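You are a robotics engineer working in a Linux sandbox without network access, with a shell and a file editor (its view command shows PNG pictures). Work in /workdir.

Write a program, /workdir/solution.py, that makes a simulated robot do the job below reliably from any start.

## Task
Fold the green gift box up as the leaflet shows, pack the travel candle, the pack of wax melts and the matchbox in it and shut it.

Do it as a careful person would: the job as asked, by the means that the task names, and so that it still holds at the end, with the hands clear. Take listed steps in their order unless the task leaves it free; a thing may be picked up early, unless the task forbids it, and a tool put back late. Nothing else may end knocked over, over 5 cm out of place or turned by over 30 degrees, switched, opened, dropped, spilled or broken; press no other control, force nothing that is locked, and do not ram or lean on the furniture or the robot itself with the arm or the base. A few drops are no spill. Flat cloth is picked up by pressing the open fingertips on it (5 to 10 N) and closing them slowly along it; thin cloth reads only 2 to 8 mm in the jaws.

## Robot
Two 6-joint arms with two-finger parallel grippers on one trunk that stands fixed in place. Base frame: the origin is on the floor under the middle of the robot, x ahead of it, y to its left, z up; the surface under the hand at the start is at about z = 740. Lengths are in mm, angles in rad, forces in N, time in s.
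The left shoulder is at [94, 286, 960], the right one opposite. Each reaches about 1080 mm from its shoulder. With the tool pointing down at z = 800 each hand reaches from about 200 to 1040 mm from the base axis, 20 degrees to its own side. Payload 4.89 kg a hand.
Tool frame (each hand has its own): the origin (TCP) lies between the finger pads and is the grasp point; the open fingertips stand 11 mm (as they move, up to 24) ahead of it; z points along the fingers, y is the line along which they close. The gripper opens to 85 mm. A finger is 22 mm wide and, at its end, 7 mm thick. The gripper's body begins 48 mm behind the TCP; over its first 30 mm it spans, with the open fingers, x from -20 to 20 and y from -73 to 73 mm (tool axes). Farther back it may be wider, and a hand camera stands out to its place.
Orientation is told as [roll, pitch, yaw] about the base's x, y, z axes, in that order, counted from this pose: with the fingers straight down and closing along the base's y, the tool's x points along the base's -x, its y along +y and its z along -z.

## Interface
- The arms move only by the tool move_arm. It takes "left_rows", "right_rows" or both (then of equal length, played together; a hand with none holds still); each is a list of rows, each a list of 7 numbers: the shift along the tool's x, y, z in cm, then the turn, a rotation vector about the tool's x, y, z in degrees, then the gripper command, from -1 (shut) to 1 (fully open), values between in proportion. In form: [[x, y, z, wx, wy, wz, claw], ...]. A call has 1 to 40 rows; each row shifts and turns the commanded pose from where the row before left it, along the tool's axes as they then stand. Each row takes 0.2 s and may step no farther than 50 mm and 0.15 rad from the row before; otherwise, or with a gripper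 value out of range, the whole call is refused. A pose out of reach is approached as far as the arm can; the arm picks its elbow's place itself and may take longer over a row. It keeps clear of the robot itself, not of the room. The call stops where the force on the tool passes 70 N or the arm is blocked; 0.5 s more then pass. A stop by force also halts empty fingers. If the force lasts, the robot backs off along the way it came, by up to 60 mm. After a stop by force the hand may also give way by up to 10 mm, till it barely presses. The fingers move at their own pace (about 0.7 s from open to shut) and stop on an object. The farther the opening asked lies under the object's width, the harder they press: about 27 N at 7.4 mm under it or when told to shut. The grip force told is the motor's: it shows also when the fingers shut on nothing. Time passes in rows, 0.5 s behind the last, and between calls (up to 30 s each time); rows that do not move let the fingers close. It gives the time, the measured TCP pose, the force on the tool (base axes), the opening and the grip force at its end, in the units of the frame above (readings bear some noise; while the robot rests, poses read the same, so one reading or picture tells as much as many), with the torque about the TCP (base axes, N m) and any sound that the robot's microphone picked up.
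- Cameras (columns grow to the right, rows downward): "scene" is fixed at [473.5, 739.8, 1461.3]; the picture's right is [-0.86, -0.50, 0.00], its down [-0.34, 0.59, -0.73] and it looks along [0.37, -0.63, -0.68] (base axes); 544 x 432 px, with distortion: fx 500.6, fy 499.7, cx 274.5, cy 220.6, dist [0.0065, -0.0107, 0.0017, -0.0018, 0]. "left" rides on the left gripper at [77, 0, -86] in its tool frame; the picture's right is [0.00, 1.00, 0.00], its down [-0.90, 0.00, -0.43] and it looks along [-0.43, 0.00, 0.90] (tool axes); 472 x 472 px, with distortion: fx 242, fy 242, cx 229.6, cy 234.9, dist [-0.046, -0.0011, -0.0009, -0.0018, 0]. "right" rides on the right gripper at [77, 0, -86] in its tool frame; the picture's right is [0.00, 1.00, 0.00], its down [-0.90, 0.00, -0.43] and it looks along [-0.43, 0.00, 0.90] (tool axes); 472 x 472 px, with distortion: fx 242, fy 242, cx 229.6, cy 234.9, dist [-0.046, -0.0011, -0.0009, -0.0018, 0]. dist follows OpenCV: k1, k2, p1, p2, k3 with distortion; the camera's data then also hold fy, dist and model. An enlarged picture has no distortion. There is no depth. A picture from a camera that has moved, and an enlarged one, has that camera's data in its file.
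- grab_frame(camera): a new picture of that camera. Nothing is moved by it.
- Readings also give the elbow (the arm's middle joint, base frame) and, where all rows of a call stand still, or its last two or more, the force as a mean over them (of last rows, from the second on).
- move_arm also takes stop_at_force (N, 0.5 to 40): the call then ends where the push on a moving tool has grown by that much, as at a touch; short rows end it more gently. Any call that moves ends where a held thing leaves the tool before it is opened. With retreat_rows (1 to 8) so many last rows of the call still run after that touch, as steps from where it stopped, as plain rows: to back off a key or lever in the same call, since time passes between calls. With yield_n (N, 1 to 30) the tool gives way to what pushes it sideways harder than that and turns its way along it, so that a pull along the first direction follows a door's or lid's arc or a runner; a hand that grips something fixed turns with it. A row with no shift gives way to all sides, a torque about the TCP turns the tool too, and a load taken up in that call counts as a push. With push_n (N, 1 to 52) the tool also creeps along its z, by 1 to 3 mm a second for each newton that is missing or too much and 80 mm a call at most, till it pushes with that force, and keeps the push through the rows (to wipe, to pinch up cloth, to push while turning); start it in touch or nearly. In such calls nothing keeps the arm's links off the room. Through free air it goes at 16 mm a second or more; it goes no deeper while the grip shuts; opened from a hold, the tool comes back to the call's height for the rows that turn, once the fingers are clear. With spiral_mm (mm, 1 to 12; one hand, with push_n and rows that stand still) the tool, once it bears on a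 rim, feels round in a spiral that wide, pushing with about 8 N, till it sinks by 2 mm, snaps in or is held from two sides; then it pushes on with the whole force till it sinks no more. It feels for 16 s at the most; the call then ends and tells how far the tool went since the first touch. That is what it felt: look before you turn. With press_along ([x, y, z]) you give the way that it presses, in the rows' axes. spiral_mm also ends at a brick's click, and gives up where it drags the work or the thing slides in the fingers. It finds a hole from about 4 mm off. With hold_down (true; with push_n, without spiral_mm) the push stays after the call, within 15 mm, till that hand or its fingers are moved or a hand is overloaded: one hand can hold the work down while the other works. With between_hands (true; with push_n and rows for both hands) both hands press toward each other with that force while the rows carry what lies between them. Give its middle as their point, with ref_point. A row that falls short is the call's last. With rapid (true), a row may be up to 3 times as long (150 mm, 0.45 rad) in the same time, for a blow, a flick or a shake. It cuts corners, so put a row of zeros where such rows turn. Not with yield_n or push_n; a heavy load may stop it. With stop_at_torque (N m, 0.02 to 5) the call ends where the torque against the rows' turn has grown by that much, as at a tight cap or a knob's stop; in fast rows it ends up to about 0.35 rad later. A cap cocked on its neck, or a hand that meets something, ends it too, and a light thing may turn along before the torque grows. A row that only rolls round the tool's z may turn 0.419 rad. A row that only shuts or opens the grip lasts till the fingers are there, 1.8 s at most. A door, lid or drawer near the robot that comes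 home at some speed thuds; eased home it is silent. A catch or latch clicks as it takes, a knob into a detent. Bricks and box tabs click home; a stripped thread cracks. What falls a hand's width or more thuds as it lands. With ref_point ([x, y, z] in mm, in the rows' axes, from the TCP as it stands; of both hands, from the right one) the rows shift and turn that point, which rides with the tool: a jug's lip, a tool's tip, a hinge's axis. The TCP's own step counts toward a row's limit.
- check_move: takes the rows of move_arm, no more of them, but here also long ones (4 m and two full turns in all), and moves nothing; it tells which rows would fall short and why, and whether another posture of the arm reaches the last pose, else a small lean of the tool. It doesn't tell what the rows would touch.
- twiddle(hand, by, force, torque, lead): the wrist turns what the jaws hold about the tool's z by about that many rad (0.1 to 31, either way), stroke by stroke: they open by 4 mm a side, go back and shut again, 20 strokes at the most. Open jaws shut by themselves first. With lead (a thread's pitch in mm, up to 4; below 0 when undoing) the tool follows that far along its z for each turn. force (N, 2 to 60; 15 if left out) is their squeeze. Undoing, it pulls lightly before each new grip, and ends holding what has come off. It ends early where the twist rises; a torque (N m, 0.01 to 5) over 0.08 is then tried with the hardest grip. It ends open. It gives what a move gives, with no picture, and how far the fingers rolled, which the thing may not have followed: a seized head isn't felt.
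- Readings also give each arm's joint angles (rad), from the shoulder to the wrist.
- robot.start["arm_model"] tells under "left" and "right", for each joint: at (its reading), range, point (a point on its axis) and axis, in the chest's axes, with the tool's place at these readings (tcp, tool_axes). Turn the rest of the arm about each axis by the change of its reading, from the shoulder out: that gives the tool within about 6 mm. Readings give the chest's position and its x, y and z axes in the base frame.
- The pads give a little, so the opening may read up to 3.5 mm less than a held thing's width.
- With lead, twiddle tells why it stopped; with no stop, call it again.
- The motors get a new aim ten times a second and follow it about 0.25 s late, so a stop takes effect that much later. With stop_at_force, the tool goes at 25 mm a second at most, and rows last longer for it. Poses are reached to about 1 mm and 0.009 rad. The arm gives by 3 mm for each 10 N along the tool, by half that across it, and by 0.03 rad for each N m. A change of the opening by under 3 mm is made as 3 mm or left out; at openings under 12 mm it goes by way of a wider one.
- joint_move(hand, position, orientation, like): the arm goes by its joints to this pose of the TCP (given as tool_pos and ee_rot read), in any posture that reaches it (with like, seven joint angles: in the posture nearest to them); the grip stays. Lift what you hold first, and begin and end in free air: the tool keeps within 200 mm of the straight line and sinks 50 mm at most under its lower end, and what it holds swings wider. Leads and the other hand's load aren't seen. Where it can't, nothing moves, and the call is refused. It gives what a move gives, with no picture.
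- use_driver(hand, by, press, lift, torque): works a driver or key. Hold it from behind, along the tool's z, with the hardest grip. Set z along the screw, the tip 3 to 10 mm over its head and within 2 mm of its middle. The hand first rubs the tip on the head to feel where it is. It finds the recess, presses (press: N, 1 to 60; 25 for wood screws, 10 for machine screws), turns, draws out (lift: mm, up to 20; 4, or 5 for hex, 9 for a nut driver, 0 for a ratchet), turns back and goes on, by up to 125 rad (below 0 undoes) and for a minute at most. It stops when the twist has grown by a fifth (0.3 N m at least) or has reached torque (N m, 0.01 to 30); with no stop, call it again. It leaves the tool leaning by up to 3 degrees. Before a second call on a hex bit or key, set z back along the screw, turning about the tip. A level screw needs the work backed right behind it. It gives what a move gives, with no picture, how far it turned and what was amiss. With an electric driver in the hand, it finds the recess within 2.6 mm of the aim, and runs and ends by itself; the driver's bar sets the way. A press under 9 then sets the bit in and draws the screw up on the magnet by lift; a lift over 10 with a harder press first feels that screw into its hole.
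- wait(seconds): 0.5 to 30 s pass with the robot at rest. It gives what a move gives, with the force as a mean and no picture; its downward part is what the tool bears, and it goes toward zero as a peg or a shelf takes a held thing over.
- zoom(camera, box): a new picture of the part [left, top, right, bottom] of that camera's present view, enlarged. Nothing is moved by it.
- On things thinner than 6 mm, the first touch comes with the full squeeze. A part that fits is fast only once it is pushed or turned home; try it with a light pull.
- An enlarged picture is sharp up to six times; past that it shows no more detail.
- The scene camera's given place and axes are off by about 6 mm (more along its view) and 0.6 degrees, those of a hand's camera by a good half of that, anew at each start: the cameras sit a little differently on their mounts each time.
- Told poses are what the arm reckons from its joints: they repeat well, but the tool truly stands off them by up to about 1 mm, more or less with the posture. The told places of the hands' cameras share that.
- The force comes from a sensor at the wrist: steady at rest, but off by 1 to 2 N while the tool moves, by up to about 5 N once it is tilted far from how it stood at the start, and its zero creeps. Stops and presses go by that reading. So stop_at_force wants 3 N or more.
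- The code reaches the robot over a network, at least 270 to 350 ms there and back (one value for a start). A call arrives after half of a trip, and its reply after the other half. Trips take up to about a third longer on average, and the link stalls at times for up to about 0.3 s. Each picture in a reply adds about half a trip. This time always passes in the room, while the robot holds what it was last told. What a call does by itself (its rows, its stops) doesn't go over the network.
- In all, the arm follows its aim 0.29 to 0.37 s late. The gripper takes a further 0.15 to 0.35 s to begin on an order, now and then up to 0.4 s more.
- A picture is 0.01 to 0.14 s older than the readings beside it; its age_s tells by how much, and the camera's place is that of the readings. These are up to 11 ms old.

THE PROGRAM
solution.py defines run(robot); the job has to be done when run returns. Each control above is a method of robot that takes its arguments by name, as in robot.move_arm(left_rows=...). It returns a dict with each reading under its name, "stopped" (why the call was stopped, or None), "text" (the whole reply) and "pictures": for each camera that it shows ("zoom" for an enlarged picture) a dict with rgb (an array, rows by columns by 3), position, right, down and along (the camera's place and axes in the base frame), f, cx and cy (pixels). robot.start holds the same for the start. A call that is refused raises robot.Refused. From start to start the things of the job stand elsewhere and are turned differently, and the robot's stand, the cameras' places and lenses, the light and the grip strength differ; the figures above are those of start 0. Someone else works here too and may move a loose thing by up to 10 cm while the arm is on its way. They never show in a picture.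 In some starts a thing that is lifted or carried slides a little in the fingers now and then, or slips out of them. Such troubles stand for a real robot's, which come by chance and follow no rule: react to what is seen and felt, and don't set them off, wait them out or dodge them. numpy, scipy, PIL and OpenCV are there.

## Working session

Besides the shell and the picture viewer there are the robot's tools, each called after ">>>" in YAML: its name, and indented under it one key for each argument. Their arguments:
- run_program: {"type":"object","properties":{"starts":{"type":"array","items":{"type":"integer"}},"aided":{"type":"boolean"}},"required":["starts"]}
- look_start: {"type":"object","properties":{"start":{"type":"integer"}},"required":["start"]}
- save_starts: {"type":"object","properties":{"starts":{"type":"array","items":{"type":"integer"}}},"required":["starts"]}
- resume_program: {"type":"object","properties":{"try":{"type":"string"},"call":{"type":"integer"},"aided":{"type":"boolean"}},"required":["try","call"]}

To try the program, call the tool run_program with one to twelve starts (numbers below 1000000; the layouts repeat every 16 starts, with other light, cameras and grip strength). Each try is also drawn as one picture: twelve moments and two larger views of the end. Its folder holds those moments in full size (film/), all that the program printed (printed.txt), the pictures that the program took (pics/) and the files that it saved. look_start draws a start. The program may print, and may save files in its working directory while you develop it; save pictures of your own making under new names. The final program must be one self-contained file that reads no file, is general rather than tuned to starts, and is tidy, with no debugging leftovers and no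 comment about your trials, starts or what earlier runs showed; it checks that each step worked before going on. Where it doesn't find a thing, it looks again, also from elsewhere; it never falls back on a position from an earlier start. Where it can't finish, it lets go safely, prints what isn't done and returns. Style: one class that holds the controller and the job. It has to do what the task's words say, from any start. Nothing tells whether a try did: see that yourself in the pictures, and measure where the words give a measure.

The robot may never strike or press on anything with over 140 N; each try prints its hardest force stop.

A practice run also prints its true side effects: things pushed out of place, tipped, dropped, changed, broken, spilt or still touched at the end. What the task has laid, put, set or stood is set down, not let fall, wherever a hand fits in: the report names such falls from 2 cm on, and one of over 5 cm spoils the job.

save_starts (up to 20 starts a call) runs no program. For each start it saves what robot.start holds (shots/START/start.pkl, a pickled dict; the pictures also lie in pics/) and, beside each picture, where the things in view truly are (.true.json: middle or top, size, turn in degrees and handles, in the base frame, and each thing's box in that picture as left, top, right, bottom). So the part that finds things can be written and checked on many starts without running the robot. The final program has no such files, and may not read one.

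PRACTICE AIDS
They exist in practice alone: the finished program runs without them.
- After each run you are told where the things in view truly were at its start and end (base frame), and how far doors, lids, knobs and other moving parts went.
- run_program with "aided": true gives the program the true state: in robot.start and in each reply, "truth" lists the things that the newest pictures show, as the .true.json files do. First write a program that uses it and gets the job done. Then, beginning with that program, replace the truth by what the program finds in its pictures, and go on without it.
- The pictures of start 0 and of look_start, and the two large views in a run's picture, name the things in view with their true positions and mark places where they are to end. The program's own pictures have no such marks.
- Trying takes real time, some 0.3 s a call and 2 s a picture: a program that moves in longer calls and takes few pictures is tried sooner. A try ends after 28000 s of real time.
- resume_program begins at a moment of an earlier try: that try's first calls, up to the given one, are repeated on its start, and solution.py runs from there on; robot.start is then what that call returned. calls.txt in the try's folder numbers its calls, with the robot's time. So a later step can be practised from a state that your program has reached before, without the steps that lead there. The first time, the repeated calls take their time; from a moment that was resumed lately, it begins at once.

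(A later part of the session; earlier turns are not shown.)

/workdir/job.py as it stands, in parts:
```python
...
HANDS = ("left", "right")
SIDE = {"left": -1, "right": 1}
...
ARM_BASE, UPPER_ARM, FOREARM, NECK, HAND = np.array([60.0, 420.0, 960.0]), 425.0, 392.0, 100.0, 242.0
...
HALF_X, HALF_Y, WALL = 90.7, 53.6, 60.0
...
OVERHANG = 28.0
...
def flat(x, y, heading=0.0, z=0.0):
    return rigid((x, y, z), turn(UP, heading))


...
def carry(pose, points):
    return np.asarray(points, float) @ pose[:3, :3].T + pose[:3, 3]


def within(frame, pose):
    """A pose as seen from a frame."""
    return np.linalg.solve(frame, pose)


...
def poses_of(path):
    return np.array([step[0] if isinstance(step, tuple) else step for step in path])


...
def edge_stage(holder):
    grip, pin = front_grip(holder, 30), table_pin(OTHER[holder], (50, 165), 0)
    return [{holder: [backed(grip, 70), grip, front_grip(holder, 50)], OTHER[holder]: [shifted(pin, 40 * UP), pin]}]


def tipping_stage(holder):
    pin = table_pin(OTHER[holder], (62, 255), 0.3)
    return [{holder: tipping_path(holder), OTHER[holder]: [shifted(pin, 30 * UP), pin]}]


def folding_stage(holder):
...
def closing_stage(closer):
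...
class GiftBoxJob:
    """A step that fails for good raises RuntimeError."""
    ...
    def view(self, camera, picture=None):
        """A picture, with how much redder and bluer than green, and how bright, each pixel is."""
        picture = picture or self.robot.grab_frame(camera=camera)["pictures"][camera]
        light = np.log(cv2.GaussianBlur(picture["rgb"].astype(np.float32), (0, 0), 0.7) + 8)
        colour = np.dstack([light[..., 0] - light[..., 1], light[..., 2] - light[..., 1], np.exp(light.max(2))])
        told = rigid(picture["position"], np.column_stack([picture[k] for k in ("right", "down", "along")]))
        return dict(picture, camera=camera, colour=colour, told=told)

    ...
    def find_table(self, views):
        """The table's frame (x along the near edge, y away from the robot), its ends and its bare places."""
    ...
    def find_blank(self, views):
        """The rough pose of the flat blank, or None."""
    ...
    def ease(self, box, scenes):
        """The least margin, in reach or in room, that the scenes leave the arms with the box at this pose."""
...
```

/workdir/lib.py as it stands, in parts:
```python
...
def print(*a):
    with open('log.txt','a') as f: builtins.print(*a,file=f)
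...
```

```bash
cd /workdir && cat stages.py dev.py fake.py geo.py solution.py; cat /tmp/p1.py /tmp/v1.py
```

```text
from dev import *
def back(pose,d): return pose@rigid((0,0,-d))
def st_walls(j):
    j.box=j.true_box(); j.peek()
    edge=589
    goal=flat(edge-12+HALF_Y,100,740,-95)
    j.drag('left',goal); j.let_go('left',60); j.travel('left',j.box@tool((-30,-200,120),(0,.5,-1),(-1,0,0))); j.peek(); j.box=j.true_box()
    g='left'; h='right'
    G=lambda a,b=0,up=0:shifted(j.box@j.front_grip(g,a,b),UP*up)
    j.hold(h,(50,165),(.8,0),12)
    j.travel(g,back(G(30),70),70); j.go(g,G(30)); j.set_jaw(g,0); j.peek()
    j.let_go(h,20)
    j.go(g,G(40),G(50,0,1))
    j.box=flat(550,125,740,-90); j.go(g,G(50,0,2),step=15)
    j.mark('gripped')
def st_back(j):
    g='left'; h='right'
    G=lambda a,b=0,up=0:shifted(j.box@j.front_grip(g,a,b),UP*up)
    pose=j.box@tool((62,255,7),-UP-vec(.8,.3,0),(0,-1,0))
    j.go(h,shifted(pose,20*UP),pose); j.press(h,20,hold_down=True)
    j.go(g,*[G(50-55*b/140,b,1+sin(b)) for b in range(10,141,10)],step=15)
    j.wait(20); log(j.spy.state(True))
    j.go(g,*[G(50-55*b/140,b,3) for b in range(130,79,-10)],step=15)
    j.let_go(h,15); j.lift(h,vec(0,-200,60))
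    j.box=flat(670,110,740,-90); j.go(g,G(10,80,4),step=12)
    j.go(g,*[G(90-b,b,3*sin(b)) for b in range(70,-1,-10)],step=15); j.peek()
    z0=j.aim[g][2,3]; j.go(g,G(90,0,-8),stop_at_force=4,step=1)
    log('touch',j.pose(g)[2,3]-z0,j.aim[g][2,3]-z0,j.force(g),j.true_box()[:3,3],j.spy.truth['green gift box'])
    j.depth+=max(-4,j.pose(g)[2,3]-z0+.3)
    j.go(g,G(90),None); j.mark('walls')
    j.go(g,*[G(a) for a in (98,106,114,122,130,136,142)],step=15); log(j.spy.state(True),j.force(g)); j.peek(); j.wait(20)
    j.go(g,*[G(a) for a in range(138,89,-8)],step=15); j.peek(); j.mark('front')
def st_ears(j,hand):
    for wall in ('back','front'):
        P={a:j.box@p for a,p in j.ear_path(hand,wall).items()}
        if wall=='back': j.travel(hand,shifted(P[-35],j.box[:3,:3]@vec(SIDE[hand]*70,0,40)),0)
        else: j.go(hand,shifted(P[-35],70*UP))
        j.go(hand,*P.values(),step=12); j.wait(12)
        j.go(hand,*[P[a] for a in (145,130,115,100,85,70)],step=15); j.go(hand,shifted(P[70],j.box[:3,:3]@vec(SIDE[hand]*50,0,60)))
        j.peek((SIDE[hand]*70,0,40),110)
def st_swap(j,to):
    fr=OTHER[to]; G=j.box@j.front_grip(to)
    j.travel(to,back(G,70),30,height=150); j.go(to,G,step=20); j.set_jaw(to,0); j.set_jaw(fr,30); j.go(fr,back(j.aim[fr],70))
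def st_tilt(j,hand,grip=None):
    g=OTHER[hand]; s=SIDE[hand]; B=j.box[:3,:3]; grip=j.front_grip(g) if grip is None else grip
    j.travel(hand,j.box@tool((s*380,0,170),(-s*.8,0,-1),(0,-1,0)),0)
    T=lambda t:shifted(j.box@hinge((s*HALF_X,0,0),(0,s,0),t)@grip,UP*1.0)
    j.go(g,*[T(t) for t in range(0,56,11)],step=15); j.wait(6); j.go(g,*[T(t) for t in range(44,0,-11)],j.box@grip,step=15)
    P=[j.box@p for p in j.side_wall_path(hand)]
    j.go(hand,shifted(P[0],3*UP)); j.go(hand,shifted(P[1],3*UP),*P[2:],step=12); j.wait(8)
    R=[(j.box@p,o) for p,o in j.roll_path(hand)]
    j.go(hand,P[-2],shifted(P[-3],B@vec(s*15,0,0)),(R[0][0],0),step=15); j.set_jaw(hand,R[0][1])
def st_eargrip(j,g):
    j.set_jaw(g,30); j.go(g,back(j.aim[g],70)); j.peek(); B=j.spy.truth['B']['now']; B=B if B>5 else 62
    E=lambda a:j.box@j.ear_grip(g,a)
    j.go(g,back(E(B),90),E(B),step=20); j.set_jaw(g,0)
    j.go(g,*[E(a) for a in np.linspace(B,88,6)],None,None,step=8); j.peek()
def st_roll(j,hand):
    s=SIDE[hand]
    R=[(j.box@p,o) for p,o in j.roll_path(hand)]
    for a,b in ((1,7),(7,11),(11,12),(12,13),(13,14),(14,15)): (j.go(hand,*R[a:b],None,None,step=8,twist=.07) and j.go(hand,R[b-1],None,None,step=8,twist=.07)); j.now['text'].count('click') and log('CLICK')
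    j.set_jaw(hand,0); log(repr(j.now['text'][-300:]))
ITEMS={'travel candle':(56,26,(18,12),(27,5),0),'pack of wax melts':(40,18,(-26,4),(-26,0),0),'matchbox':(36,19,(-7,-14),None,-4)}
LEAN=turn((1,0,0),10)
def shove_path(width,high,place,push):
    s=np.sign(push[0]); op=width+7
    return [(tool((place[0]-s*(width/2+3.5*(k==0))+push[0]*f,place[1]+push[1]*f,1.5+high-11+2*f),LEAN@vec(s*sin(t),0,-cos(t)),LEAN@vec(0,-1,0),op,(-s,0,0)),op) for k,(f,t) in enumerate(((0,0),(0,9),(.25,16),(.5,22),(.75,27),(1,31)))]
def st_pack(j,name,hand):
    width,high,place,push,off=ITEMS[name]; t=j.spy.truth[name]; c=vec(*t['centre']); 
    yaw=t['yaw'] if 'candle' not in name else 180
    d=vec(cos(yaw),sin(yaw),0); d=d if d[0]<0 else -d
    P=tool((*(c-off*d)[:2],740+high-11),-UP*cos(10)-d*sin(10),d,width)
    j.travel(hand,shifted(P,50*UP),width+22,height=250); j.go(hand,P); j.set_jaw(hand,width-4)
    Q=j.box@tool((*place,1.5+high-11),LEAN@-UP,(0,-1,0),width); F=j.box[:3,1]
    j.travel(hand,shifted(Q,90*UP-(place[1]+35)*F),height=250); j.go(hand,shifted(Q,60*UP-max(0,place[1])*F),shifted(Q,8*UP)); j.go(hand,shifted(Q,-2*UP),stop_at_force=3,step=1.5); j.go(hand,Q)
    j.set_jaw(hand,width+(7 if push else 5))
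    if push: j.go(hand,*[(j.box@p,o) for p,o in shove_path(width,high,place,push)],step=6,twist=.08); j.go(hand,shifted(j.aim[hand],j.box[:3,:3]@vec(-np.sign(push[0])*5,0,0)))
    j.go(hand,back(j.aim[hand],110))
def st_hold(j,hand):
    W=j.box@j.wall_grip(hand)@rigid((0,0,-12)); j.travel(hand,back(W,70),30,height=200); j.go(hand,W); j.set_jaw(hand,0)
def st_unhold(j,hand):
    j.set_jaw(hand,24); j.go(hand,back(j.aim[hand],70))
def st_wing(j,hand):
    P={a:j.box@p for a,p in j.wing_path(hand).items()}; B=j.box[:3,:3]
    j.travel(hand,shifted(P[-28],B@vec(SIDE[hand]*70,0,40)),0,height=200)
    j.go(hand,*P.values(),step=12); j.peek((0,60,100),150); j.wait(10)
    j.go(hand,*[P[a] for a in (137,122,107,92,77,62,47)],step=15); j.go(hand,shifted(P[47],B@vec(SIDE[hand]*70,-60,60)))
def st_tuck(j,hand):
    F=lambda l,t:j.box@j.tuck_fork(hand,l,t)
    j.travel(hand,back(F(1,0),50),50,height=250); j.go(hand,F(1,0)); j.set_jaw(hand,4.5)
    for l,t in ((-5,30),(-14,60),(-26,85),(-40,103)): j.go(hand,F(l,t),step=12,twist=.08)
    j.peek((0,60,120),150); j.wait(8)
    j.go(hand,F(-25,80),F(-5,62),F(12,55),step=12,twist=.08); j.set_jaw(hand,25); j.go(hand,back(j.aim[hand],50)); j.peek((0,60,120),150)
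def st_close(j,hand):
    g=OTHER[hand]; s=SIDE[g]
    st_unhold(j,g); j.set_jaw(g,0); p=j.box@tool((s*(91.45+6*cos(25)),-12,61.7-6*sin(25)),(-s*sin(25),0,-cos(25)),(s,0,0))
    j.go(g,shifted(p,45*UP),shifted(p,5*UP)); j.go(g,shifted(p,-5*UP),stop_at_force=4,step=2); j.press(g,18,hold_down=True); log('rim',j.pose(g)[:3,3]-p[:3,3])
    K=lambda l,t:(lambda p,o:(j.box@p,o))(*j.knee_pinch(hand,l,t))
    A=lambda l,lean,o,at=22:(j.box@tool(carry(folded('lid',{'back':90,'lid':l}),(SIDE[hand]*35,TUCK_Y-at,0)),(0,-sin(lean),-cos(lean)),(SIDE[hand],0,0),o,(0,1,0)),o)
    L=lambda l:j.box@j.lid_push(hand,l)
    j.go(hand,shifted(j.aim[hand],70*UP),(shifted(L(-15),80*UP),0))
    j.go(hand,*[L(l) for l in range(-15,86,10)],step=12); log(j.spy.state(True)); j.wait(5)
    j.go(hand,*[L(l) for l in range(75,24,-10)],step=12); p,o=K(50,55); j.go(hand,(back(p,45),o),None,None); j.peek((0,0,100),130); j.mark('ajar')
    j.go(hand,p,step=6)
    for t in (70,85,100,114): j.go(hand,K(50,t),None,None,step=4,twist=.04); log('  ',t,K(50,t)[1],j.now[hand+'_opening'],j.spy.state(True))
    j.peek((0,0,100),130)
    o=K(50,114)[1]
    j.go(hand,K(56,114),K(62,114),K(68,114),step=5); j.peek((0,0,80),130)
    for path in ([A(68,-25,o),A(68,-10,o),A(69,5,o),A(70,20,o)],[A(78,20,o),A(85,18,o),A(88,15,o)]): j.go(hand,*path,step=5,twist=.06) and j.go(hand,path[-1],step=5,twist=.06)
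    j.press(hand,8,*[None]*8); j.peek((0,0,50),130)
    j.let_go(hand,60); j.let_go(g,30); j.lift(hand,vec(-100,-SIDE[hand]*350,30)); j.wait(10); j.peek((0,0,50),130)
def st_click(j,hand):
    s=SIDE[hand]; p=j.box@tool((s*88.5,0,61.5),(-s*.15,0,-1),(s,0,0))
    j.travel(hand,shifted(p,30*UP),0,height=200); j.go(hand,shifted(p,4*UP)); j.press(hand,12,None,None,None,None,None,None); log('click' in j.now['text']); j.let_go(hand)
import builtins, pickle, sys, os
from job import *
np.set_printoptions(precision=1, suppress=True, linewidth=200)
def log(*a):
    with open('log.txt', 'a') as f: builtins.print(*a, file=f)
SHORT={'front wall':'F','back wall':'B','lid':'LID','tuck flap':'TUCK'}
for s in ('left','right'):
    for n,k in (('front ear','fe'),('back ear','be'),('outer wall','o'),('wall top','t'),('inner wall','i'),('lid wing','w')): SHORT[f'{s} {n}']=s[0].upper()+k
class Spy:
    """wraps the robot: logs calls, keeps the truth"""
    def __init__(s, robot):
        s._r = robot; s.Refused = robot.Refused; s.start = dict(robot.start); s.truth = {}; s.n = 0; s.shown = {}; s.job = None
        base = pickle.load(open('/workdir/shots/%d/start.pkl' % int(os.environ.get('START', 0)), 'rb')) if 'arm_model' not in s.start or 'left_tool_pos' not in s.start else {}
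        for k, v in base.items(): s.start.setdefault(k, v)
        s.take(robot.start)
    def take(s, r):
        s.fresh = set()
        for t in r.get('truth') or []:
            n = t['name'].replace('green gift box ', ''); n = SHORT.get(n, n); s.truth[n] = t; s.fresh.add(n)
    def state(s, everything=False):
        out = []
        for n in sorted(s.fresh):
            t = s.truth[n]
            if 'now' in t:
                if abs(t['now']-s.shown.get(n, 0)) > 1.5 or (everything and abs(t['now']) > 1): out.append(f"{n}={t['now']:.0f}"); s.shown[n] = t['now']
            elif 'centre' in t:
                v = np.array([*t['centre'], t['yaw'], t.get('tilt', 0)])
                if np.abs(v-s.shown.get(n, 1e9)).max() > 1.5: out.append(f"{n.split()[-1]}@"+','.join(f'{x:.0f}' for x in v)); s.shown[n] = v
        return ' '.join(out)
    def __getattr__(s, name):
        f = getattr(s._r, name)
        def call(**kw):
            r = f(**kw); s.n += 1; s.take(r)
            fr = sys._getframe(1); names = []
            while fr and len(names) < 12: names.append(fr.f_code.co_name); fr = fr.f_back
            who = [n for n in names if n not in ('send', 'move', 'go', 'call', '<lambda>', '<dictcomp>', '<listcomp>', '<module>')][:2]
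            msg = f"[{s.n}] {'<'.join(who)}"
            for h in HANDS:
                if h+'_rows' in kw:
                    F = np.array(r[h+'_ft_force']); msg += f' {h[0].upper()}'
                    if np.linalg.norm(F) > 4: msg += f' F={F}'
                    if r[h+'_grasp_force'] > 3 and r[h+'_opening'] > .2: msg += f" o={r[h+'_opening']}"
            if r.get('stopped'): msg += ' STOP '+r['stopped'][8:70]
            extra = [l for l in r['text'].split('\n') if not l.startswith(('left_', 'right_', 'clock', 'chest', 'left joints', 'right joints', 'stopped', 'stops so'))]
            if extra and name in ('move_arm', 'wait'): msg += ' !'+' / '.join(extra)[:160]
            st = s.state()
            if st or len(msg.split()) > 4 or getattr(s, 'loud', False): log(msg, st)
            return r
        return call
class Dev(GiftBoxJob):
    def mark(s, name):
        d = {k: v for k, v in s.__dict__.items() if k not in ('robot', 'spy', 'cam')}
        d['now'] = {k: v for k, v in s.now.items() if k != 'pictures'}
        pickle.dump((d, s.spy.n, s.spy.truth), open(f'mark_{name}.pkl', 'wb')); log('MARK', name, 'call', s.spy.n)
    def __init__(s, robot, resume=None):
        super().__init__(Spy(robot)); s.spy = s.robot; s.cam = None
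        if resume:
            import glob
            t, name = resume.split(':')
            d, n, T = pickle.load(open(glob.glob(f'/workdir/runs/{t}_*/mark_{name}.pkl')[0], 'rb')); s.__dict__.update(d); s.spy.n = n; s.spy.truth = T
            if type(robot).__name__ == 'Fake':
                robot.cmd = dict(s.aim); robot.q = {h: s.joints(h) for h in HANDS}; robot.op = dict(s.jaw); robot.n = n
            return
        for h in HANDS:
            if s.now[h+'_grasp_force'] > 5: s.jaw[h] = 0.
    def true_box(s):
        if getattr(s.spy._r, '__class__').__name__ == 'Fake' and s.box is not None: return s.box
        T = s.spy.truth; b = T['green gift box']; c = np.array(b['centre']); yaw = b['yaw']
        return flat(c[0], c[1], s.table_z, yaw)
    def peek(s, at=None, half=170, cam='scene'):
        if cam == 'scene':
            if s.cam is None: s.cam = s.robot.grab_frame(camera='scene')['pictures']['scene']
            c = s.cam
        else: c = s.robot.grab_frame(camera=cam)['pictures'][cam]
        at = carry(s.box, vec(0, 20, 50) if at is None else at)
        d = at-c['position']; z = d@c['along']
        u = c['cx']+c['f']*(d@c['right'])/z; v = c['cy']+c['f']*(d@c['down'])/z; w = half*c['f']/z
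        H, W = c['rgb'].shape[:2]
        s.robot.zoom(camera=cam, box=[int(max(0, u-w)), int(max(0, v-w*H/W)), int(min(W, u+w)), int(min(H, v+w*H/W))])
        if s.spy.state(True): log('   state', s.spy.state(True))
    def send(s, rows, options):
        r = super().send(rows, options)
        for h, part in rows.items():
            e = s.pose(h)[:3, 3]-s.aim[h][:3, 3]; a = np.degrees(np.linalg.norm(turn_between(s.pose(h), s.aim[h])))
            if np.linalg.norm(e) > 3 or a > 1.5: log(f'    {h} off by {e} {a:.1f}deg')
        return r
"""kinematic dry run:  python3 fake.py [start] [try call]"""
import sys, os, pickle, json
from job import *
np.set_printoptions(precision=1, suppress=True, linewidth=200)
class Fake:
    class Refused(Exception): pass
    fake = True
    def __init__(s, n, state=None):
        s.start = pickle.load(open(f'/workdir/shots/{n}/start.pkl', 'rb'))
        T = {}
        for c in ('scene', 'left', 'right'):
            for t in json.load(open(f'/workdir/shots/{n}/pics/000_{c}.true.json'))['things']: T[t['name']] = t
        s.start['truth'] = list(T.values())
        if state: s.start.update(state)
        s.k = GiftBoxJob(s); s.cmd = {h: s.k.pose(h) for h in HANDS}; s.q = {h: s.k.joints(h) for h in HANDS}; s.op = dict(s.k.jaw); s.n = 0; s.t = 0
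        s.edge = {8: (unit((1,-1,0)), 283), 13: (unit((1,-1,0)), 594), 14: (unit((1,-1,0)), 566)}.get(n, (vec(1,0,0), 585))
    def reply(s, text=''):
        s.n += 1; s.t += .9
        r = dict(s.start, stopped=None, text=text, truth=[])
        for h in HANDS:
            r[h+'_tool_pos'] = s.cmd[h][:3, 3].tolist(); r[h+'_ee_rot'] = Rotation.from_matrix(s.cmd[h][:3, :3]@TOOL_DOWN).as_euler('xyz').tolist()
            r[h+'_joint angles'] = s.q[h].tolist(); r[h+'_opening'] = s.op[h]
        return r
    def move_arm(s, **kw):
        rows = {h: kw[h+'_rows'] for h in HANDS if h+'_rows' in kw}; bad = {}
        for i in range(len(next(iter(rows.values())))):
            s.t += .2
            for h, R in rows.items():
                r = np.array(R[i]); assert np.linalg.norm(r[:3]) <= 5.0 and np.linalg.norm(r[3:6]) <= 8.59, r
                s.cmd[h] = s.cmd[h]@rigid(r[:3]*10, Rotation.from_rotvec(np.radians(r[3:6])).as_matrix()); s.op[h] = (r[6]+1)*42.5
                q = s.k.inverse(h, s.cmd[h], s.q[h])
                if q is None: bad.setdefault(h+' unreachable', (i, s.cmd[h][:3, 3].round(), s.q[h].round(2))); continue
                if np.abs(q-s.q[h]).max() > .6: bad.setdefault(h+' jump', (i, s.q[h].round(1), q.round(1)))
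                s.q[h] = q
            B = {h: s.k.bulk(h, s.q[h]) for h in HANDS}
            for h in rows:
                b = B[h]; out = np.maximum(0, s.edge[1]-b[:, :3]@s.edge[0]); c = np.hypot(out, np.maximum(0, b[:, 2]-740))-b[:, 3]
                if c.min() < min(8, bad.get(h+' table', (9,))[0]): bad[h+' table'] = (round(c.min()), i, int(c.argmin()))
                b = b[9:]; c = np.hypot(np.maximum(0, b[:, 0]-175), np.maximum(0, b[:, 2]-798))-b[:, 3]
                if c.min() < min(8, bad.get(h+' beam', (9,))[0]): bad[h+' beam'] = (round(c.min()), i, int(c.argmin())+9)
            d = np.linalg.norm(B['left'][:, None, :3]-B['right'][None, :, :3], axis=2)-B['left'][:, None, 3]-B['right'][None, :, 3]
            if d.min() < min(15, bad.get('arms', (99,))[0]): bad['arms'] = (round(d.min()), i, *map(int, np.unravel_index(d.argmin(), d.shape)))
        if 'push_n' in kw:
            for h in rows: s.cmd[h][2, 3] = s.cmd[h][2, 3]
        if bad:
            fr = sys._getframe(1); names = []
            while fr: names.append(f'{fr.f_code.co_name}:{fr.f_lineno}'); fr = fr.f_back
            print(s.n+1, [n for n in names if n.split(':')[0] not in ('call', 'send', 'move', 'go', '<module>')][:3], bad)
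        r = s.reply()
        if 'push_n' in kw:
            for h in rows: s.cmd[h][2, 3] -= 5
        return r
    def wait(s, seconds): return s.reply()
    def grab_frame(s, camera): return dict(s.reply(), pictures=s.start['pictures'])
    def zoom(s, camera, box): return dict(s.reply(), pictures={'zoom': s.start['pictures'][camera]})
if __name__ == '__main__':
    import runpy
    n = int(sys.argv[1]) if len(sys.argv) > 1 else 0
    os.chdir('/tmp'); open('log.txt', 'w')
    f = Fake(n); runpy.run_path('/workdir/solution.py')['run'](f); print('dry run done', f.n, 'calls', round(f.t), 's')
"""dev: clearance of the hand model to the panels"""
from job import *
np.set_printoptions(precision=1, suppress=True, linewidth=200)
def samples(name, step=2.5):
    o = np.array(PANELS[name][3], 'f4'); lo, hi = o.min(0), o.max(0)
    P = [(x, y) for x in np.arange(lo[0], hi[0], step*2) for y in np.arange(lo[1], hi[1], step*2) if cv2.pointPolygonTest(o, (float(x), float(y)), False) >= 0]
    for a, b in zip(o, np.roll(o, -1, 0)): P += list(np.linspace(a, b, int(np.linalg.norm(a-b)/step)+2))
    P = np.array(P); return np.c_[P, np.full(len(P), CARD/2)]
S = {n: samples(n) for n in PANELS}
def boxd(P, lo, hi):
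    d = np.maximum(np.array(lo)-P, P-np.array(hi)); return np.linalg.norm(np.maximum(d, 0), axis=1)+np.minimum(d.max(1), 0)
def hand_dist(pose, op, P):
    Q = carry(np.linalg.inv(pose), P); t = tip_ahead(op); h = op/2; A = Q.copy(); A[:, 1] = np.abs(A[:, 1])
    parts = {'pad': boxd(A, (-11, h, t-37.5), (11, h+5.8, t)), 'backing': boxd(A, (-7, h+5, t-42), (7, h+13, t-6.5))}
    a, b = vec(h+13, t-46), vec(57+op*.14, -66); L = b-a; s = np.clip((A[:, 1:]-a)@L/(L@L), 0, 1)
    dl = np.linalg.norm(A[:, 1:]-a-s[:, None]*L, axis=1)-7; dx = np.abs(A[:, 0])-19
    parts['link'] = np.hypot(np.maximum(dl, 0), np.maximum(dx, 0))+np.minimum(np.maximum(dl, dx), 0)
    parts['palm'] = boxd(A, (-20, -50, -90), (20, 45, -48))
    r = np.hypot(Q[:, 0], Q[:, 1])-40; dz = np.maximum(Q[:, 2]+83, -315-Q[:, 2]); parts['body'] = np.hypot(np.maximum(r, 0), np.maximum(dz, 0))+np.minimum(np.maximum(r, dz), 0)
    parts['cam'] = boxd(Q, (30, -13, -117), (97, 13, -83)); parts['block'] = boxd(Q, (-55, -17, -120), (-30, 17, -83))
    k = min(parts, key=lambda k: parts[k].min()); return parts[k].min(), k
TABLE = np.array([(x, y, 0) for x in range(-400, 401, 5) for y in range(-400, 401, 5)], float)
def report(tag, pose, op, angles, near=8, skip=(), frame=np.eye(4)):
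    out = []
    for n in PANELS:
        if n in skip: continue
        d, k = hand_dist(pose, op, carry(frame@folded(n, angles), S[n]))
        if d < near: out.append(f'{n}:{k} {d:.0f}')
    d, k = hand_dist(pose, op, TABLE)
    if d < near: out.append(f'table:{k} {d:.0f}')
    print(tag, ' | '.join(out))
import sys; sys.path.insert(0,'/workdir')
from stages import *
def run(robot):
    j=Dev(robot,resume='024:free'); j.box=flat(673,109,740,-90)
    j.travel('right',tool((600,-300,1000),-UP,(-1,0,0))); st_click(j,'left')
    st_pack(j,'travel candle','left'); j.travel('left',tool((600,450,1000),-UP,(-1,0,0)))
    st_pack(j,'pack of wax melts','right'); st_pack(j,'matchbox','right'); j.lift('right',vec(0,-200,60)); j.peek((0,0,60),130); j.box=j.true_box(); j.mark('packed')
    st_hold(j,'left'); st_wing(j,'right'); st_hold(j,'right'); st_unhold(j,'left'); st_wing(j,'left'); j.peek((0,0,80),130); j.mark('wings')
    st_tuck(j,'left'); j.mark('tuck'); st_close(j,'left'); j.travel('left',tool((400,450,1000),-UP,(-1,0,0))); j.peek((0,0,50),130)
import sys,pickle,time; sys.path.insert(0,'/workdir')
from job import *
class R: pass
for n in map(int,sys.argv[1:]):
    r=R(); r.start=s=pickle.load(open(f'/workdir/shots/{n}/start.pkl','rb')); j=GiftBoxJob(r)
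    V=[j.view(c,p) for c,p in s['pictures'].items()]; j.find_table(V); j.box=j.find_blank(V); t=time.time()
    try: j.plan()
    except RuntimeError as e: print(n,e); continue
    F=lambda p:'(%.0f,%.0f,%.0f)'%(*p[:2,3],heading_of(p)); W=lambda p:F(within(j.table@flat(j.ends[1]-600,0),p))
    S=lambda sc:[{h:poses_of(p) for h,p in x.items()} for x in sc]
    print(n,'blank',W(j.box),'edge',W(j.edge_place),j.taker,'tip',W(j.tip_place),j.holder,'work',W(j.work_place),F(j.work_place),j.closer,'ease %.0f %.0f %.0f'%(j.ease(j.edge_place,S(edge_stage(j.taker))),j.ease(j.tip_place,S(tipping_stage(j.holder))),j.ease(j.work_place,S(folding_stage(j.holder)+closing_stage(j.closer)))),'%.0fs'%(time.time()-t))
import pickle,json,glob,time,sys
exec(open('/workdir/parts/a_head.py').read()+'\nclass J:\n'+open('/workdir/parts/d_see.py').read())
np.set_printoptions(precision=1,suppress=True,linewidth=200)
tabs={}
for d in sorted(glob.glob('/workdir/shots/*'),key=lambda x:(int(x[15:])%16,int(x[15:]))):
    s=pickle.load(open(d+'/start.pkl','rb')); T={}; n=int(d[15:])
    for c in ('scene','left','right'):
        for t in json.load(open(f'{d}/pics/000_{c}.true.json'))['things']: T[t['name']]=t
    j=J(); j.mount={c:np.eye(4) for c in s['pictures']}; j.angles={}
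    V=[j.view(c,p) for c,p in s['pictures'].items()]; t0=time.time()
    ok=j.find_table(V); t1=time.time(); b=j.find_blank(V); t2=time.time(); tb=T['green gift box']; TB=flat(*tb['centre'][:2],tb['yaw'],740)
    out=f"{n} tab {heading_of(j.table):.1f} d={j.table[:2,3]@j.table[:2,1]:.0f} len={j.ends[1]-j.ends[0]:.0f} "
    E=lambda b:'%.0f,%.0f,%.1f'%(*within(TB,b)[:2,3],heading_of(within(TB,b)))
    if b is not None:
        b2,_,q=j.fit_box(V,b); out+=f'box {E(b)} > {E(b2)} q={q:.2f} '
    t3=time.time()
    for name in THINGS:
        F=[f for f in (j.spot_thing(name,v) for v in V) if f]
        if not F: out+=name[-5:]+' NONE '; continue
        p=max(F,key=lambda f:f[1])[0]; t=T[name]; out+=f"{name[-5:]}{len(F)} {np.hypot(*(p[:2,3]-t['centre'][:2])):.0f}/{max(np.hypot(*(f[0][:2,3]-t['centre'][:2])) for f in F):.0f}"+(f",{wrap(2*(heading_of(p)-t['yaw']))/2:.0f} " if 'candle' not in name else ' ')
    print(out); tabs[n]=(j.table,j.ends)
print(t1-t0,t2-t1,t3-t2,time.time()-t3); pickle.dump(tabs,open('/tmp/tabs.pkl','wb'))
```

```bash
cd /workdir && python3 - <<'E'
from PIL import Image
ims=[Image.open(f'shots/{n}/pics/000_scene.png') for n in range(16)]
W=Image.new('RGB',(544*4,432*4))
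for k,i in enumerate(ims): W.paste(i,((k%4)*544,(k//4)*432))
W.resize((1900,int(1900*432/544))).save('/tmp/a.png')
E
cat shots/0/pics/000_scene.true.json | head -c 2500; ls shots
```

```text
{"time_s": 0.0, "things": [{"name": "green gift box", "centre": [723.0, 197.0, 741.0], "size": [181.0, 107.0, 2.0], "yaw": -80.0, "tilt": 0, "foot_top_z": [740.0, 742.0], "box": [262, 246, 349, 334]}, {"name": "travel candle", "centre": [932.0, 410.0, 753.0], "size": [56.0, 56.0, 26.0], "yaw": -36.0, "tilt": 0, "foot_top_z": [740.0, 766.0], "box": [124, 300, 160, 335]}, {"name": "green gift box inside", "top": [727.0, 198.0, 742.0], "size": [142.0, 81.0], "yaw": -80.0}, {"name": "pack of wax melts", "centre": [807.0, -87.0, 749.0], "size": [72.0, 40.0, 18.0], "yaw": -152.0, "tilt": 0, "foot_top_z": [740.0, 758.0], "box": [317, 177, 350, 195]}, {"name": "matchbox", "centre": [899.0, -40.0, 748.0], "size": [56.0, 36.0, 17.0], "yaw": -161.0, "tilt": 0, "foot_top_z": [740.0, 757.0], "box": [274, 174, 301, 193]}, {"name": "green gift box left front ear", "centre": [624.0, 293.0, 741.0], "handles": [[624.0, 312.0, 741.0]], "moves": "turns", "axis": [0.99, 0.17, 0.0], "pivot": [625.0, 270.0, 741.0], "now": -0.0, "shut_open": [90.0, 0.0], "box": [315, 334, 355, 366]}, {"name": "green gift box left inner wall", "centre": [692.0, 379.0, 741.0], "handles": [[688.0, 401.0, 741.0]], "moves": "turns", "axis": [0.99, 0.17, 0.0], "pivot": [697.0, 350.0, 741.0], "now": 0.0, "shut_open": [90.0, 0.0], "box": [237, 346, 309, 398]}, {"name": "green gift box left wall top", "centre": [697.0, 348.0, 741.0], "moves": "turns", "axis": [0.99, 0.17, 0.0], "pivot": [698.0, 346.0, 741.0], "now": 0.0, "shut_open": [90.0, 0.0], "box": [250, 344, 310, 366]}, {"name": "green gift box left outer wall", "centre": [703.0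, 316.0, 741.0], "moves": "turns", "axis": [0.99, 0.17, 0.0], "pivot": [708.0, 286.0, 741.0], "now": -0.0, "shut_open": [90.0, 0.0], "box": [249, 316, 322, 365]}, {"name": "green gift box front wall", "centre": [641.0, 183.0, 741.0], "moves": "turns", "axis": [-0.17, 0.99, 0.0], "pivot": [670.0, 188.0, 741.0], "now": 0.0, "shut_open": [90.0, 0.0], "box": [322, 261, 376, 345]}, {"name": "green gift box right inner wall", "centre": [754.0, 14.0, 741.0], "handles": [[758.0, -7.0, 741.0]], "moves": "turns", "axis": [-0.99, -0.17, 0.0], "pivot": [749.0, 44.0, 741.0], "now": 0.0, "shut_open": [90.0, 0.0], "box": [308, 208, 361, 238]}, {"name": "green gift box left back ear", "centre": [785.0, 321.0, 741.0], "handles": [[778.0, 338.0, 741.0]], "moves": "turns", "axis": [0.99, 0.17, 0.0], "pivot": [791.0, 298.0, 741.0], "now": 0.0, "shut_open": [90.0, 0.0], "box": [228, 306, 262, 3370
1
10
1029
11
12
13
14
15
16
17
19
2
2002
24
29
3
30
3006
4
41
5
50011
6
7
777777
8
9
```

View /tmp/a.png

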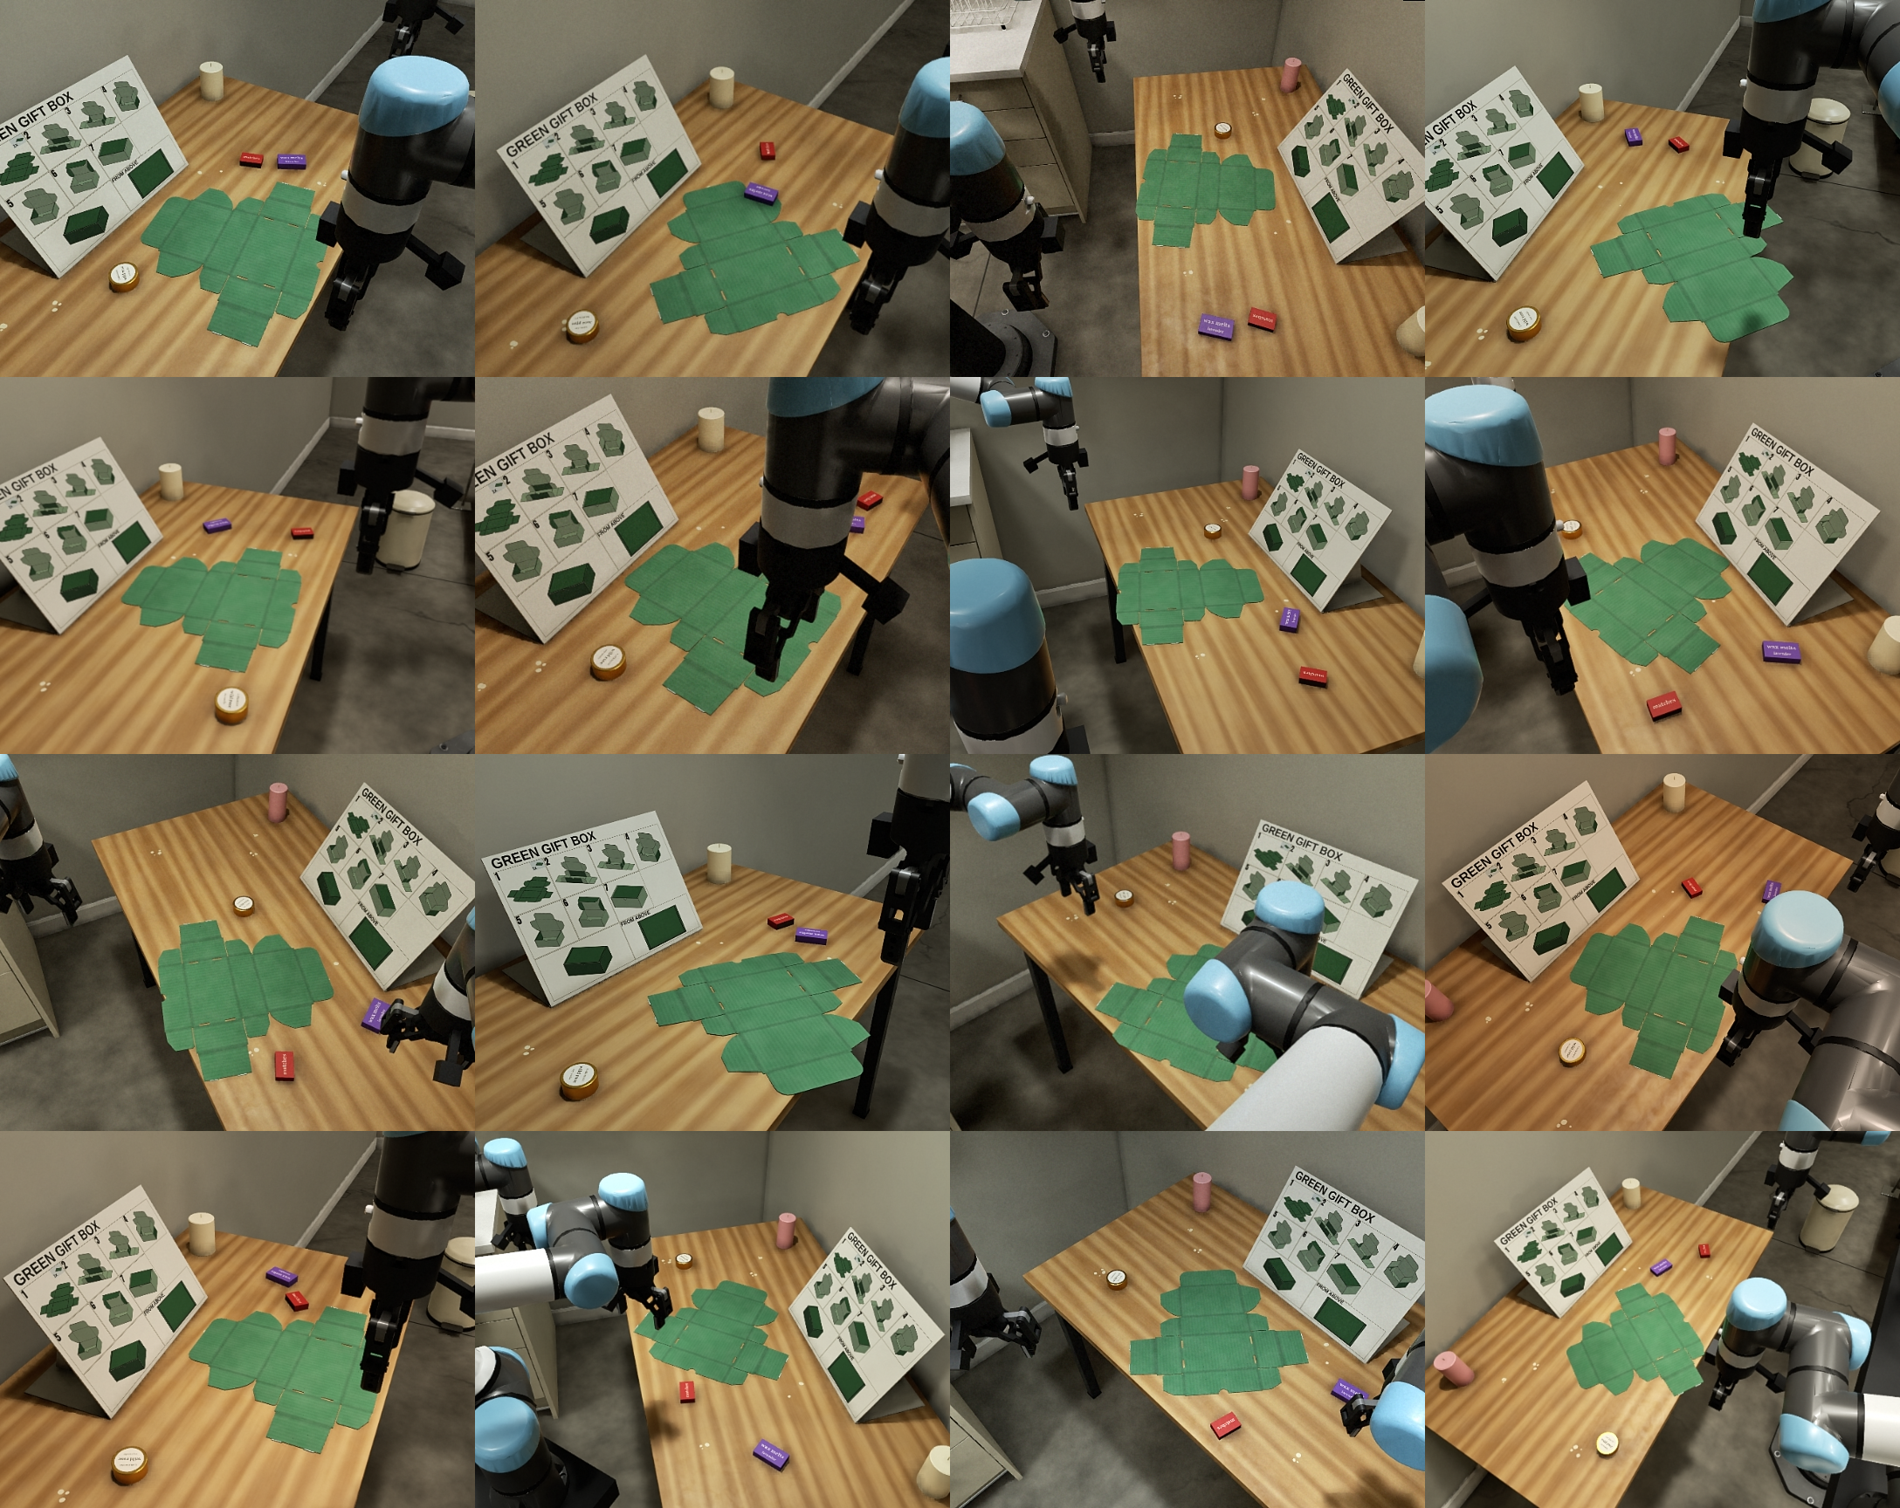

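```bash
cd /workdir && cat > /tmp/p2.py <<'E'
import sys,pickle,time; sys.path.insert(0,'/workdir')
from job import *
class R: pass
def mk(n):
    r=R(); r.start=s=pickle.load(open(f'/workdir/shots/{n}/start.pkl','rb')); j=GiftBoxJob(r)
    V=[j.view(c,p) for c,p in s['pictures'].items()]; j.find_table(V); j.box=j.find_blank(V); return j
S=lambda sc:[{h:poses_of(p) for h,p in x.items()} for x in sc]
if __name__=='__main__':
  for n in map(int,sys.argv[1:]):
    j=mk(n); print(n,'ends',j.ends,'bases',[carry(np.linalg.inv(j.table),ARM_BASE*(1,-SIDE[h],1)).round() for h in HANDS],'blank',within(j.table,j.box)[:2,3].round())
    for label,st,ys,hs in [('edge'+h,edge_stage(h),[HALF_Y-OVERHANG],[0]) for h in HANDS]+[('tip'+h,tipping_stage(h),[-30,0,40],range(-90,91,15)) for h in HANDS]+[('fold'+h,folding_stage(h),[85,105],range(-45,46,15)) for h in HANDS]+[('close'+h,closing_stage(h),[85,105],range(-45,46,15)) for h in HANDS]:
        st=S(st); res=[]
        for x in np.arange(j.ends[0]+200,j.ends[1]-200,50):
            for y in ys:
                for hd in hs:
                    res.append((j.ease(j.table@flat(x,y,hd),st),round(x),y,hd))
        res.sort(reverse=True); print(' ',label,sum(r[0]>3 for r in res),[(round(r[0]) if np.isfinite(r[0]) else None,*r[1:]) for r in res[:6]])
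E
python3 /tmp/p2.py 0 13 14
```

```text
0 ends [-652.34962265  534.36205887] bases [array([-286., -521.,  220.]), array([ 554., -526.,  220.])] blank [-60. 138.]
  edgeleft 3 [(12, 298, 25.6, 0), (9, 248, 25.6, 0), (6, 198, 25.6, 0), (2, 148, 25.6, 0), (-2, 98, 25.6, 0), (None, 48, 25.6, 0)]
  edgeright 10 [(21, -302, 25.6, 0), (20, -252, 25.6, 0), (18, -202, 25.6, 0), (17, -152, 25.6, 0), (15, -102, 25.6, 0), (13, -52, 25.6, 0)]
  tipleft 27 [(35, 298, -30, 15), (35, 248, -30, 15), (35, 198, -30, 15), (35, 148, -30, 0), (35, 98, -30, 0), (35, 48, 0, 0)]
  tipright 24 [(35, 298, -30, 0), (35, 248, 0, 0), (35, 248, -30, 0), (35, 198, -30, 0), (35, 148, -30, 0), (35, 98, -30, -15)]
  foldleft 6 [(35, 48, 105, 15), (35, 48, 85, 15), (35, -2, 85, 15), (32, -2, 105, 15), (19, 48, 85, 0), (19, 48, 105, 0)]
  foldright 5 [(35, 48, 85, 0), (30, 98, 105, 0), (30, 98, 85, 0), (29, 48, 105, 0), (23, 98, 85, 15), (-6, 148, 105, 15)]
  closeleft 40 [(35, 148, 105, 0), (35, 148, 85, 15), (35, 148, 85, 0), (35, 148, 85, -15), (35, 98, 105, 0), (35, 98, 85, 15)]
  closeright 19 [(35, 148, 105, 0), (35, 148, 85, 15), (35, 148, 85, 0), (35, 148, 85, -15), (35, 98, 105, 0), (35, 98, 85, 0)]
13 ends [-535.62083837  556.15938452] bases [array([-249., -830.,  220.]), array([ 355., -247.,  220.])] blank [ -1. 218.]
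  edgeleft 11 [(35, 114, 25.6, 0), (35, 64, 25.6, 0), (35, 14, 25.6, 0), (35, -36, 25.6, 0), (35, -86, 25.6, 0), (35, -136, 25.6, 0)]
  edgeright 0 [(None, 314, 25.6, 0), (None, 264, 25.6, 0), (None, 214, 25.6, 0), (None, 164, 25.6, 0), (None, 114, 25.6, 0), (None, 64, 25.6, 0)]
  tipleft 6 [(35, -86, -30, 60), (35, -136, -30, 60), (34, -86, 0, 60), (29, -136, 0, 60), (12, -36, -30, 60), (7, -36, 0, 60)]
  tipright 8 [(35, -36, 40, 60), (35, -86, 0, 75), (35, -86, 0, 60), (35, -86, -30, 75), (28, -86, 40, 60), (16, -136, -30, 45)]
  foldleft 0 [(None, 314, 105, 45), (None, 314, 105, 30), (None, 314, 105, 15), (None, 314, 105, 0), (None, 314, 105, -15), (None, 314, 105, -30)]
  foldright 0 [(None, 314, 105, 45), (None, 314, 105, 30), (None, 314, 105, 15), (None, 314, 105, 0), (None, 314, 105, -15), (None, 314, 105, -30)]
  closeleft 0 [(None, 314, 105, 45), (None, 314, 105, 30), (None, 314, 105, 15), (None, 314, 105, 0), (None, 314, 105, -15), (None, 314, 105, -30)]
  closeright 10 [(35, -86, 105, 45), (35, -86, 85, 45), (35, -136, 105, 45), (35, -136, 85, 45), (33, -36, 85, 45), (31, -36, 105, 45)]
14 ends [-558.09144409  634.04414125] bases [array([ -64., -841.,  220.]), array([ 543., -260.,  220.])] blank [  1. 193.]
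  edgeleft 15 [(35, 292, 25.6, 0), (35, 242, 25.6, 0), (35, 192, 25.6, 0), (35, 142, 25.6, 0), (35, 92, 25.6, 0), (35, 42, 25.6, 0)]
  edgeright 0 [(None, 392, 25.6, 0), (None, 342, 25.6, 0), (None, 292, 25.6, 0), (None, 242, 25.6, 0), (None, 192, 25.6, 0), (None, 142, 25.6, 0)]
  tipleft 6 [(35, 92, -30, 60), (35, 42, -30, 60), (31, 92, 0, 60), (18, 142, -30, 60), (10, 142, 0, 60), (9, 42, 0, 60)]
  tipright 8 [(35, 142, 40, 60), (35, 142, 0, 60), (35, 92, 0, 60), (35, 92, -30, 75), (35, 92, -30, 60), (16, 92, 0, 75)]
  foldleft 0 [(None, 392, 105, 45), (None, 392, 105, 30), (None, 392, 105, 15), (None, 392, 105, 0), (None, 392, 105, -15), (None, 392, 105, -30)]
  foldright 0 [(None, 392, 105, 45), (None, 392, 105, 30), (None, 392, 105, 15), (None, 392, 105, 0), (None, 392, 105, -15), (None, 392, 105, -30)]
  closeleft 0 [(None, 392, 105, 45), (None, 392, 105, 30), (None, 392, 105, 15), (None, 392, 105, 0), (None, 392, 105, -15), (None, 392, 105, -30)]
  closeright 13 [(35, 92, 105, 45), (35, 92, 85, 45), (35, 42, 105, 45), (35, 42, 85, 45), (35, -8, 105, 45), (35, -8, 85, 45)]
```

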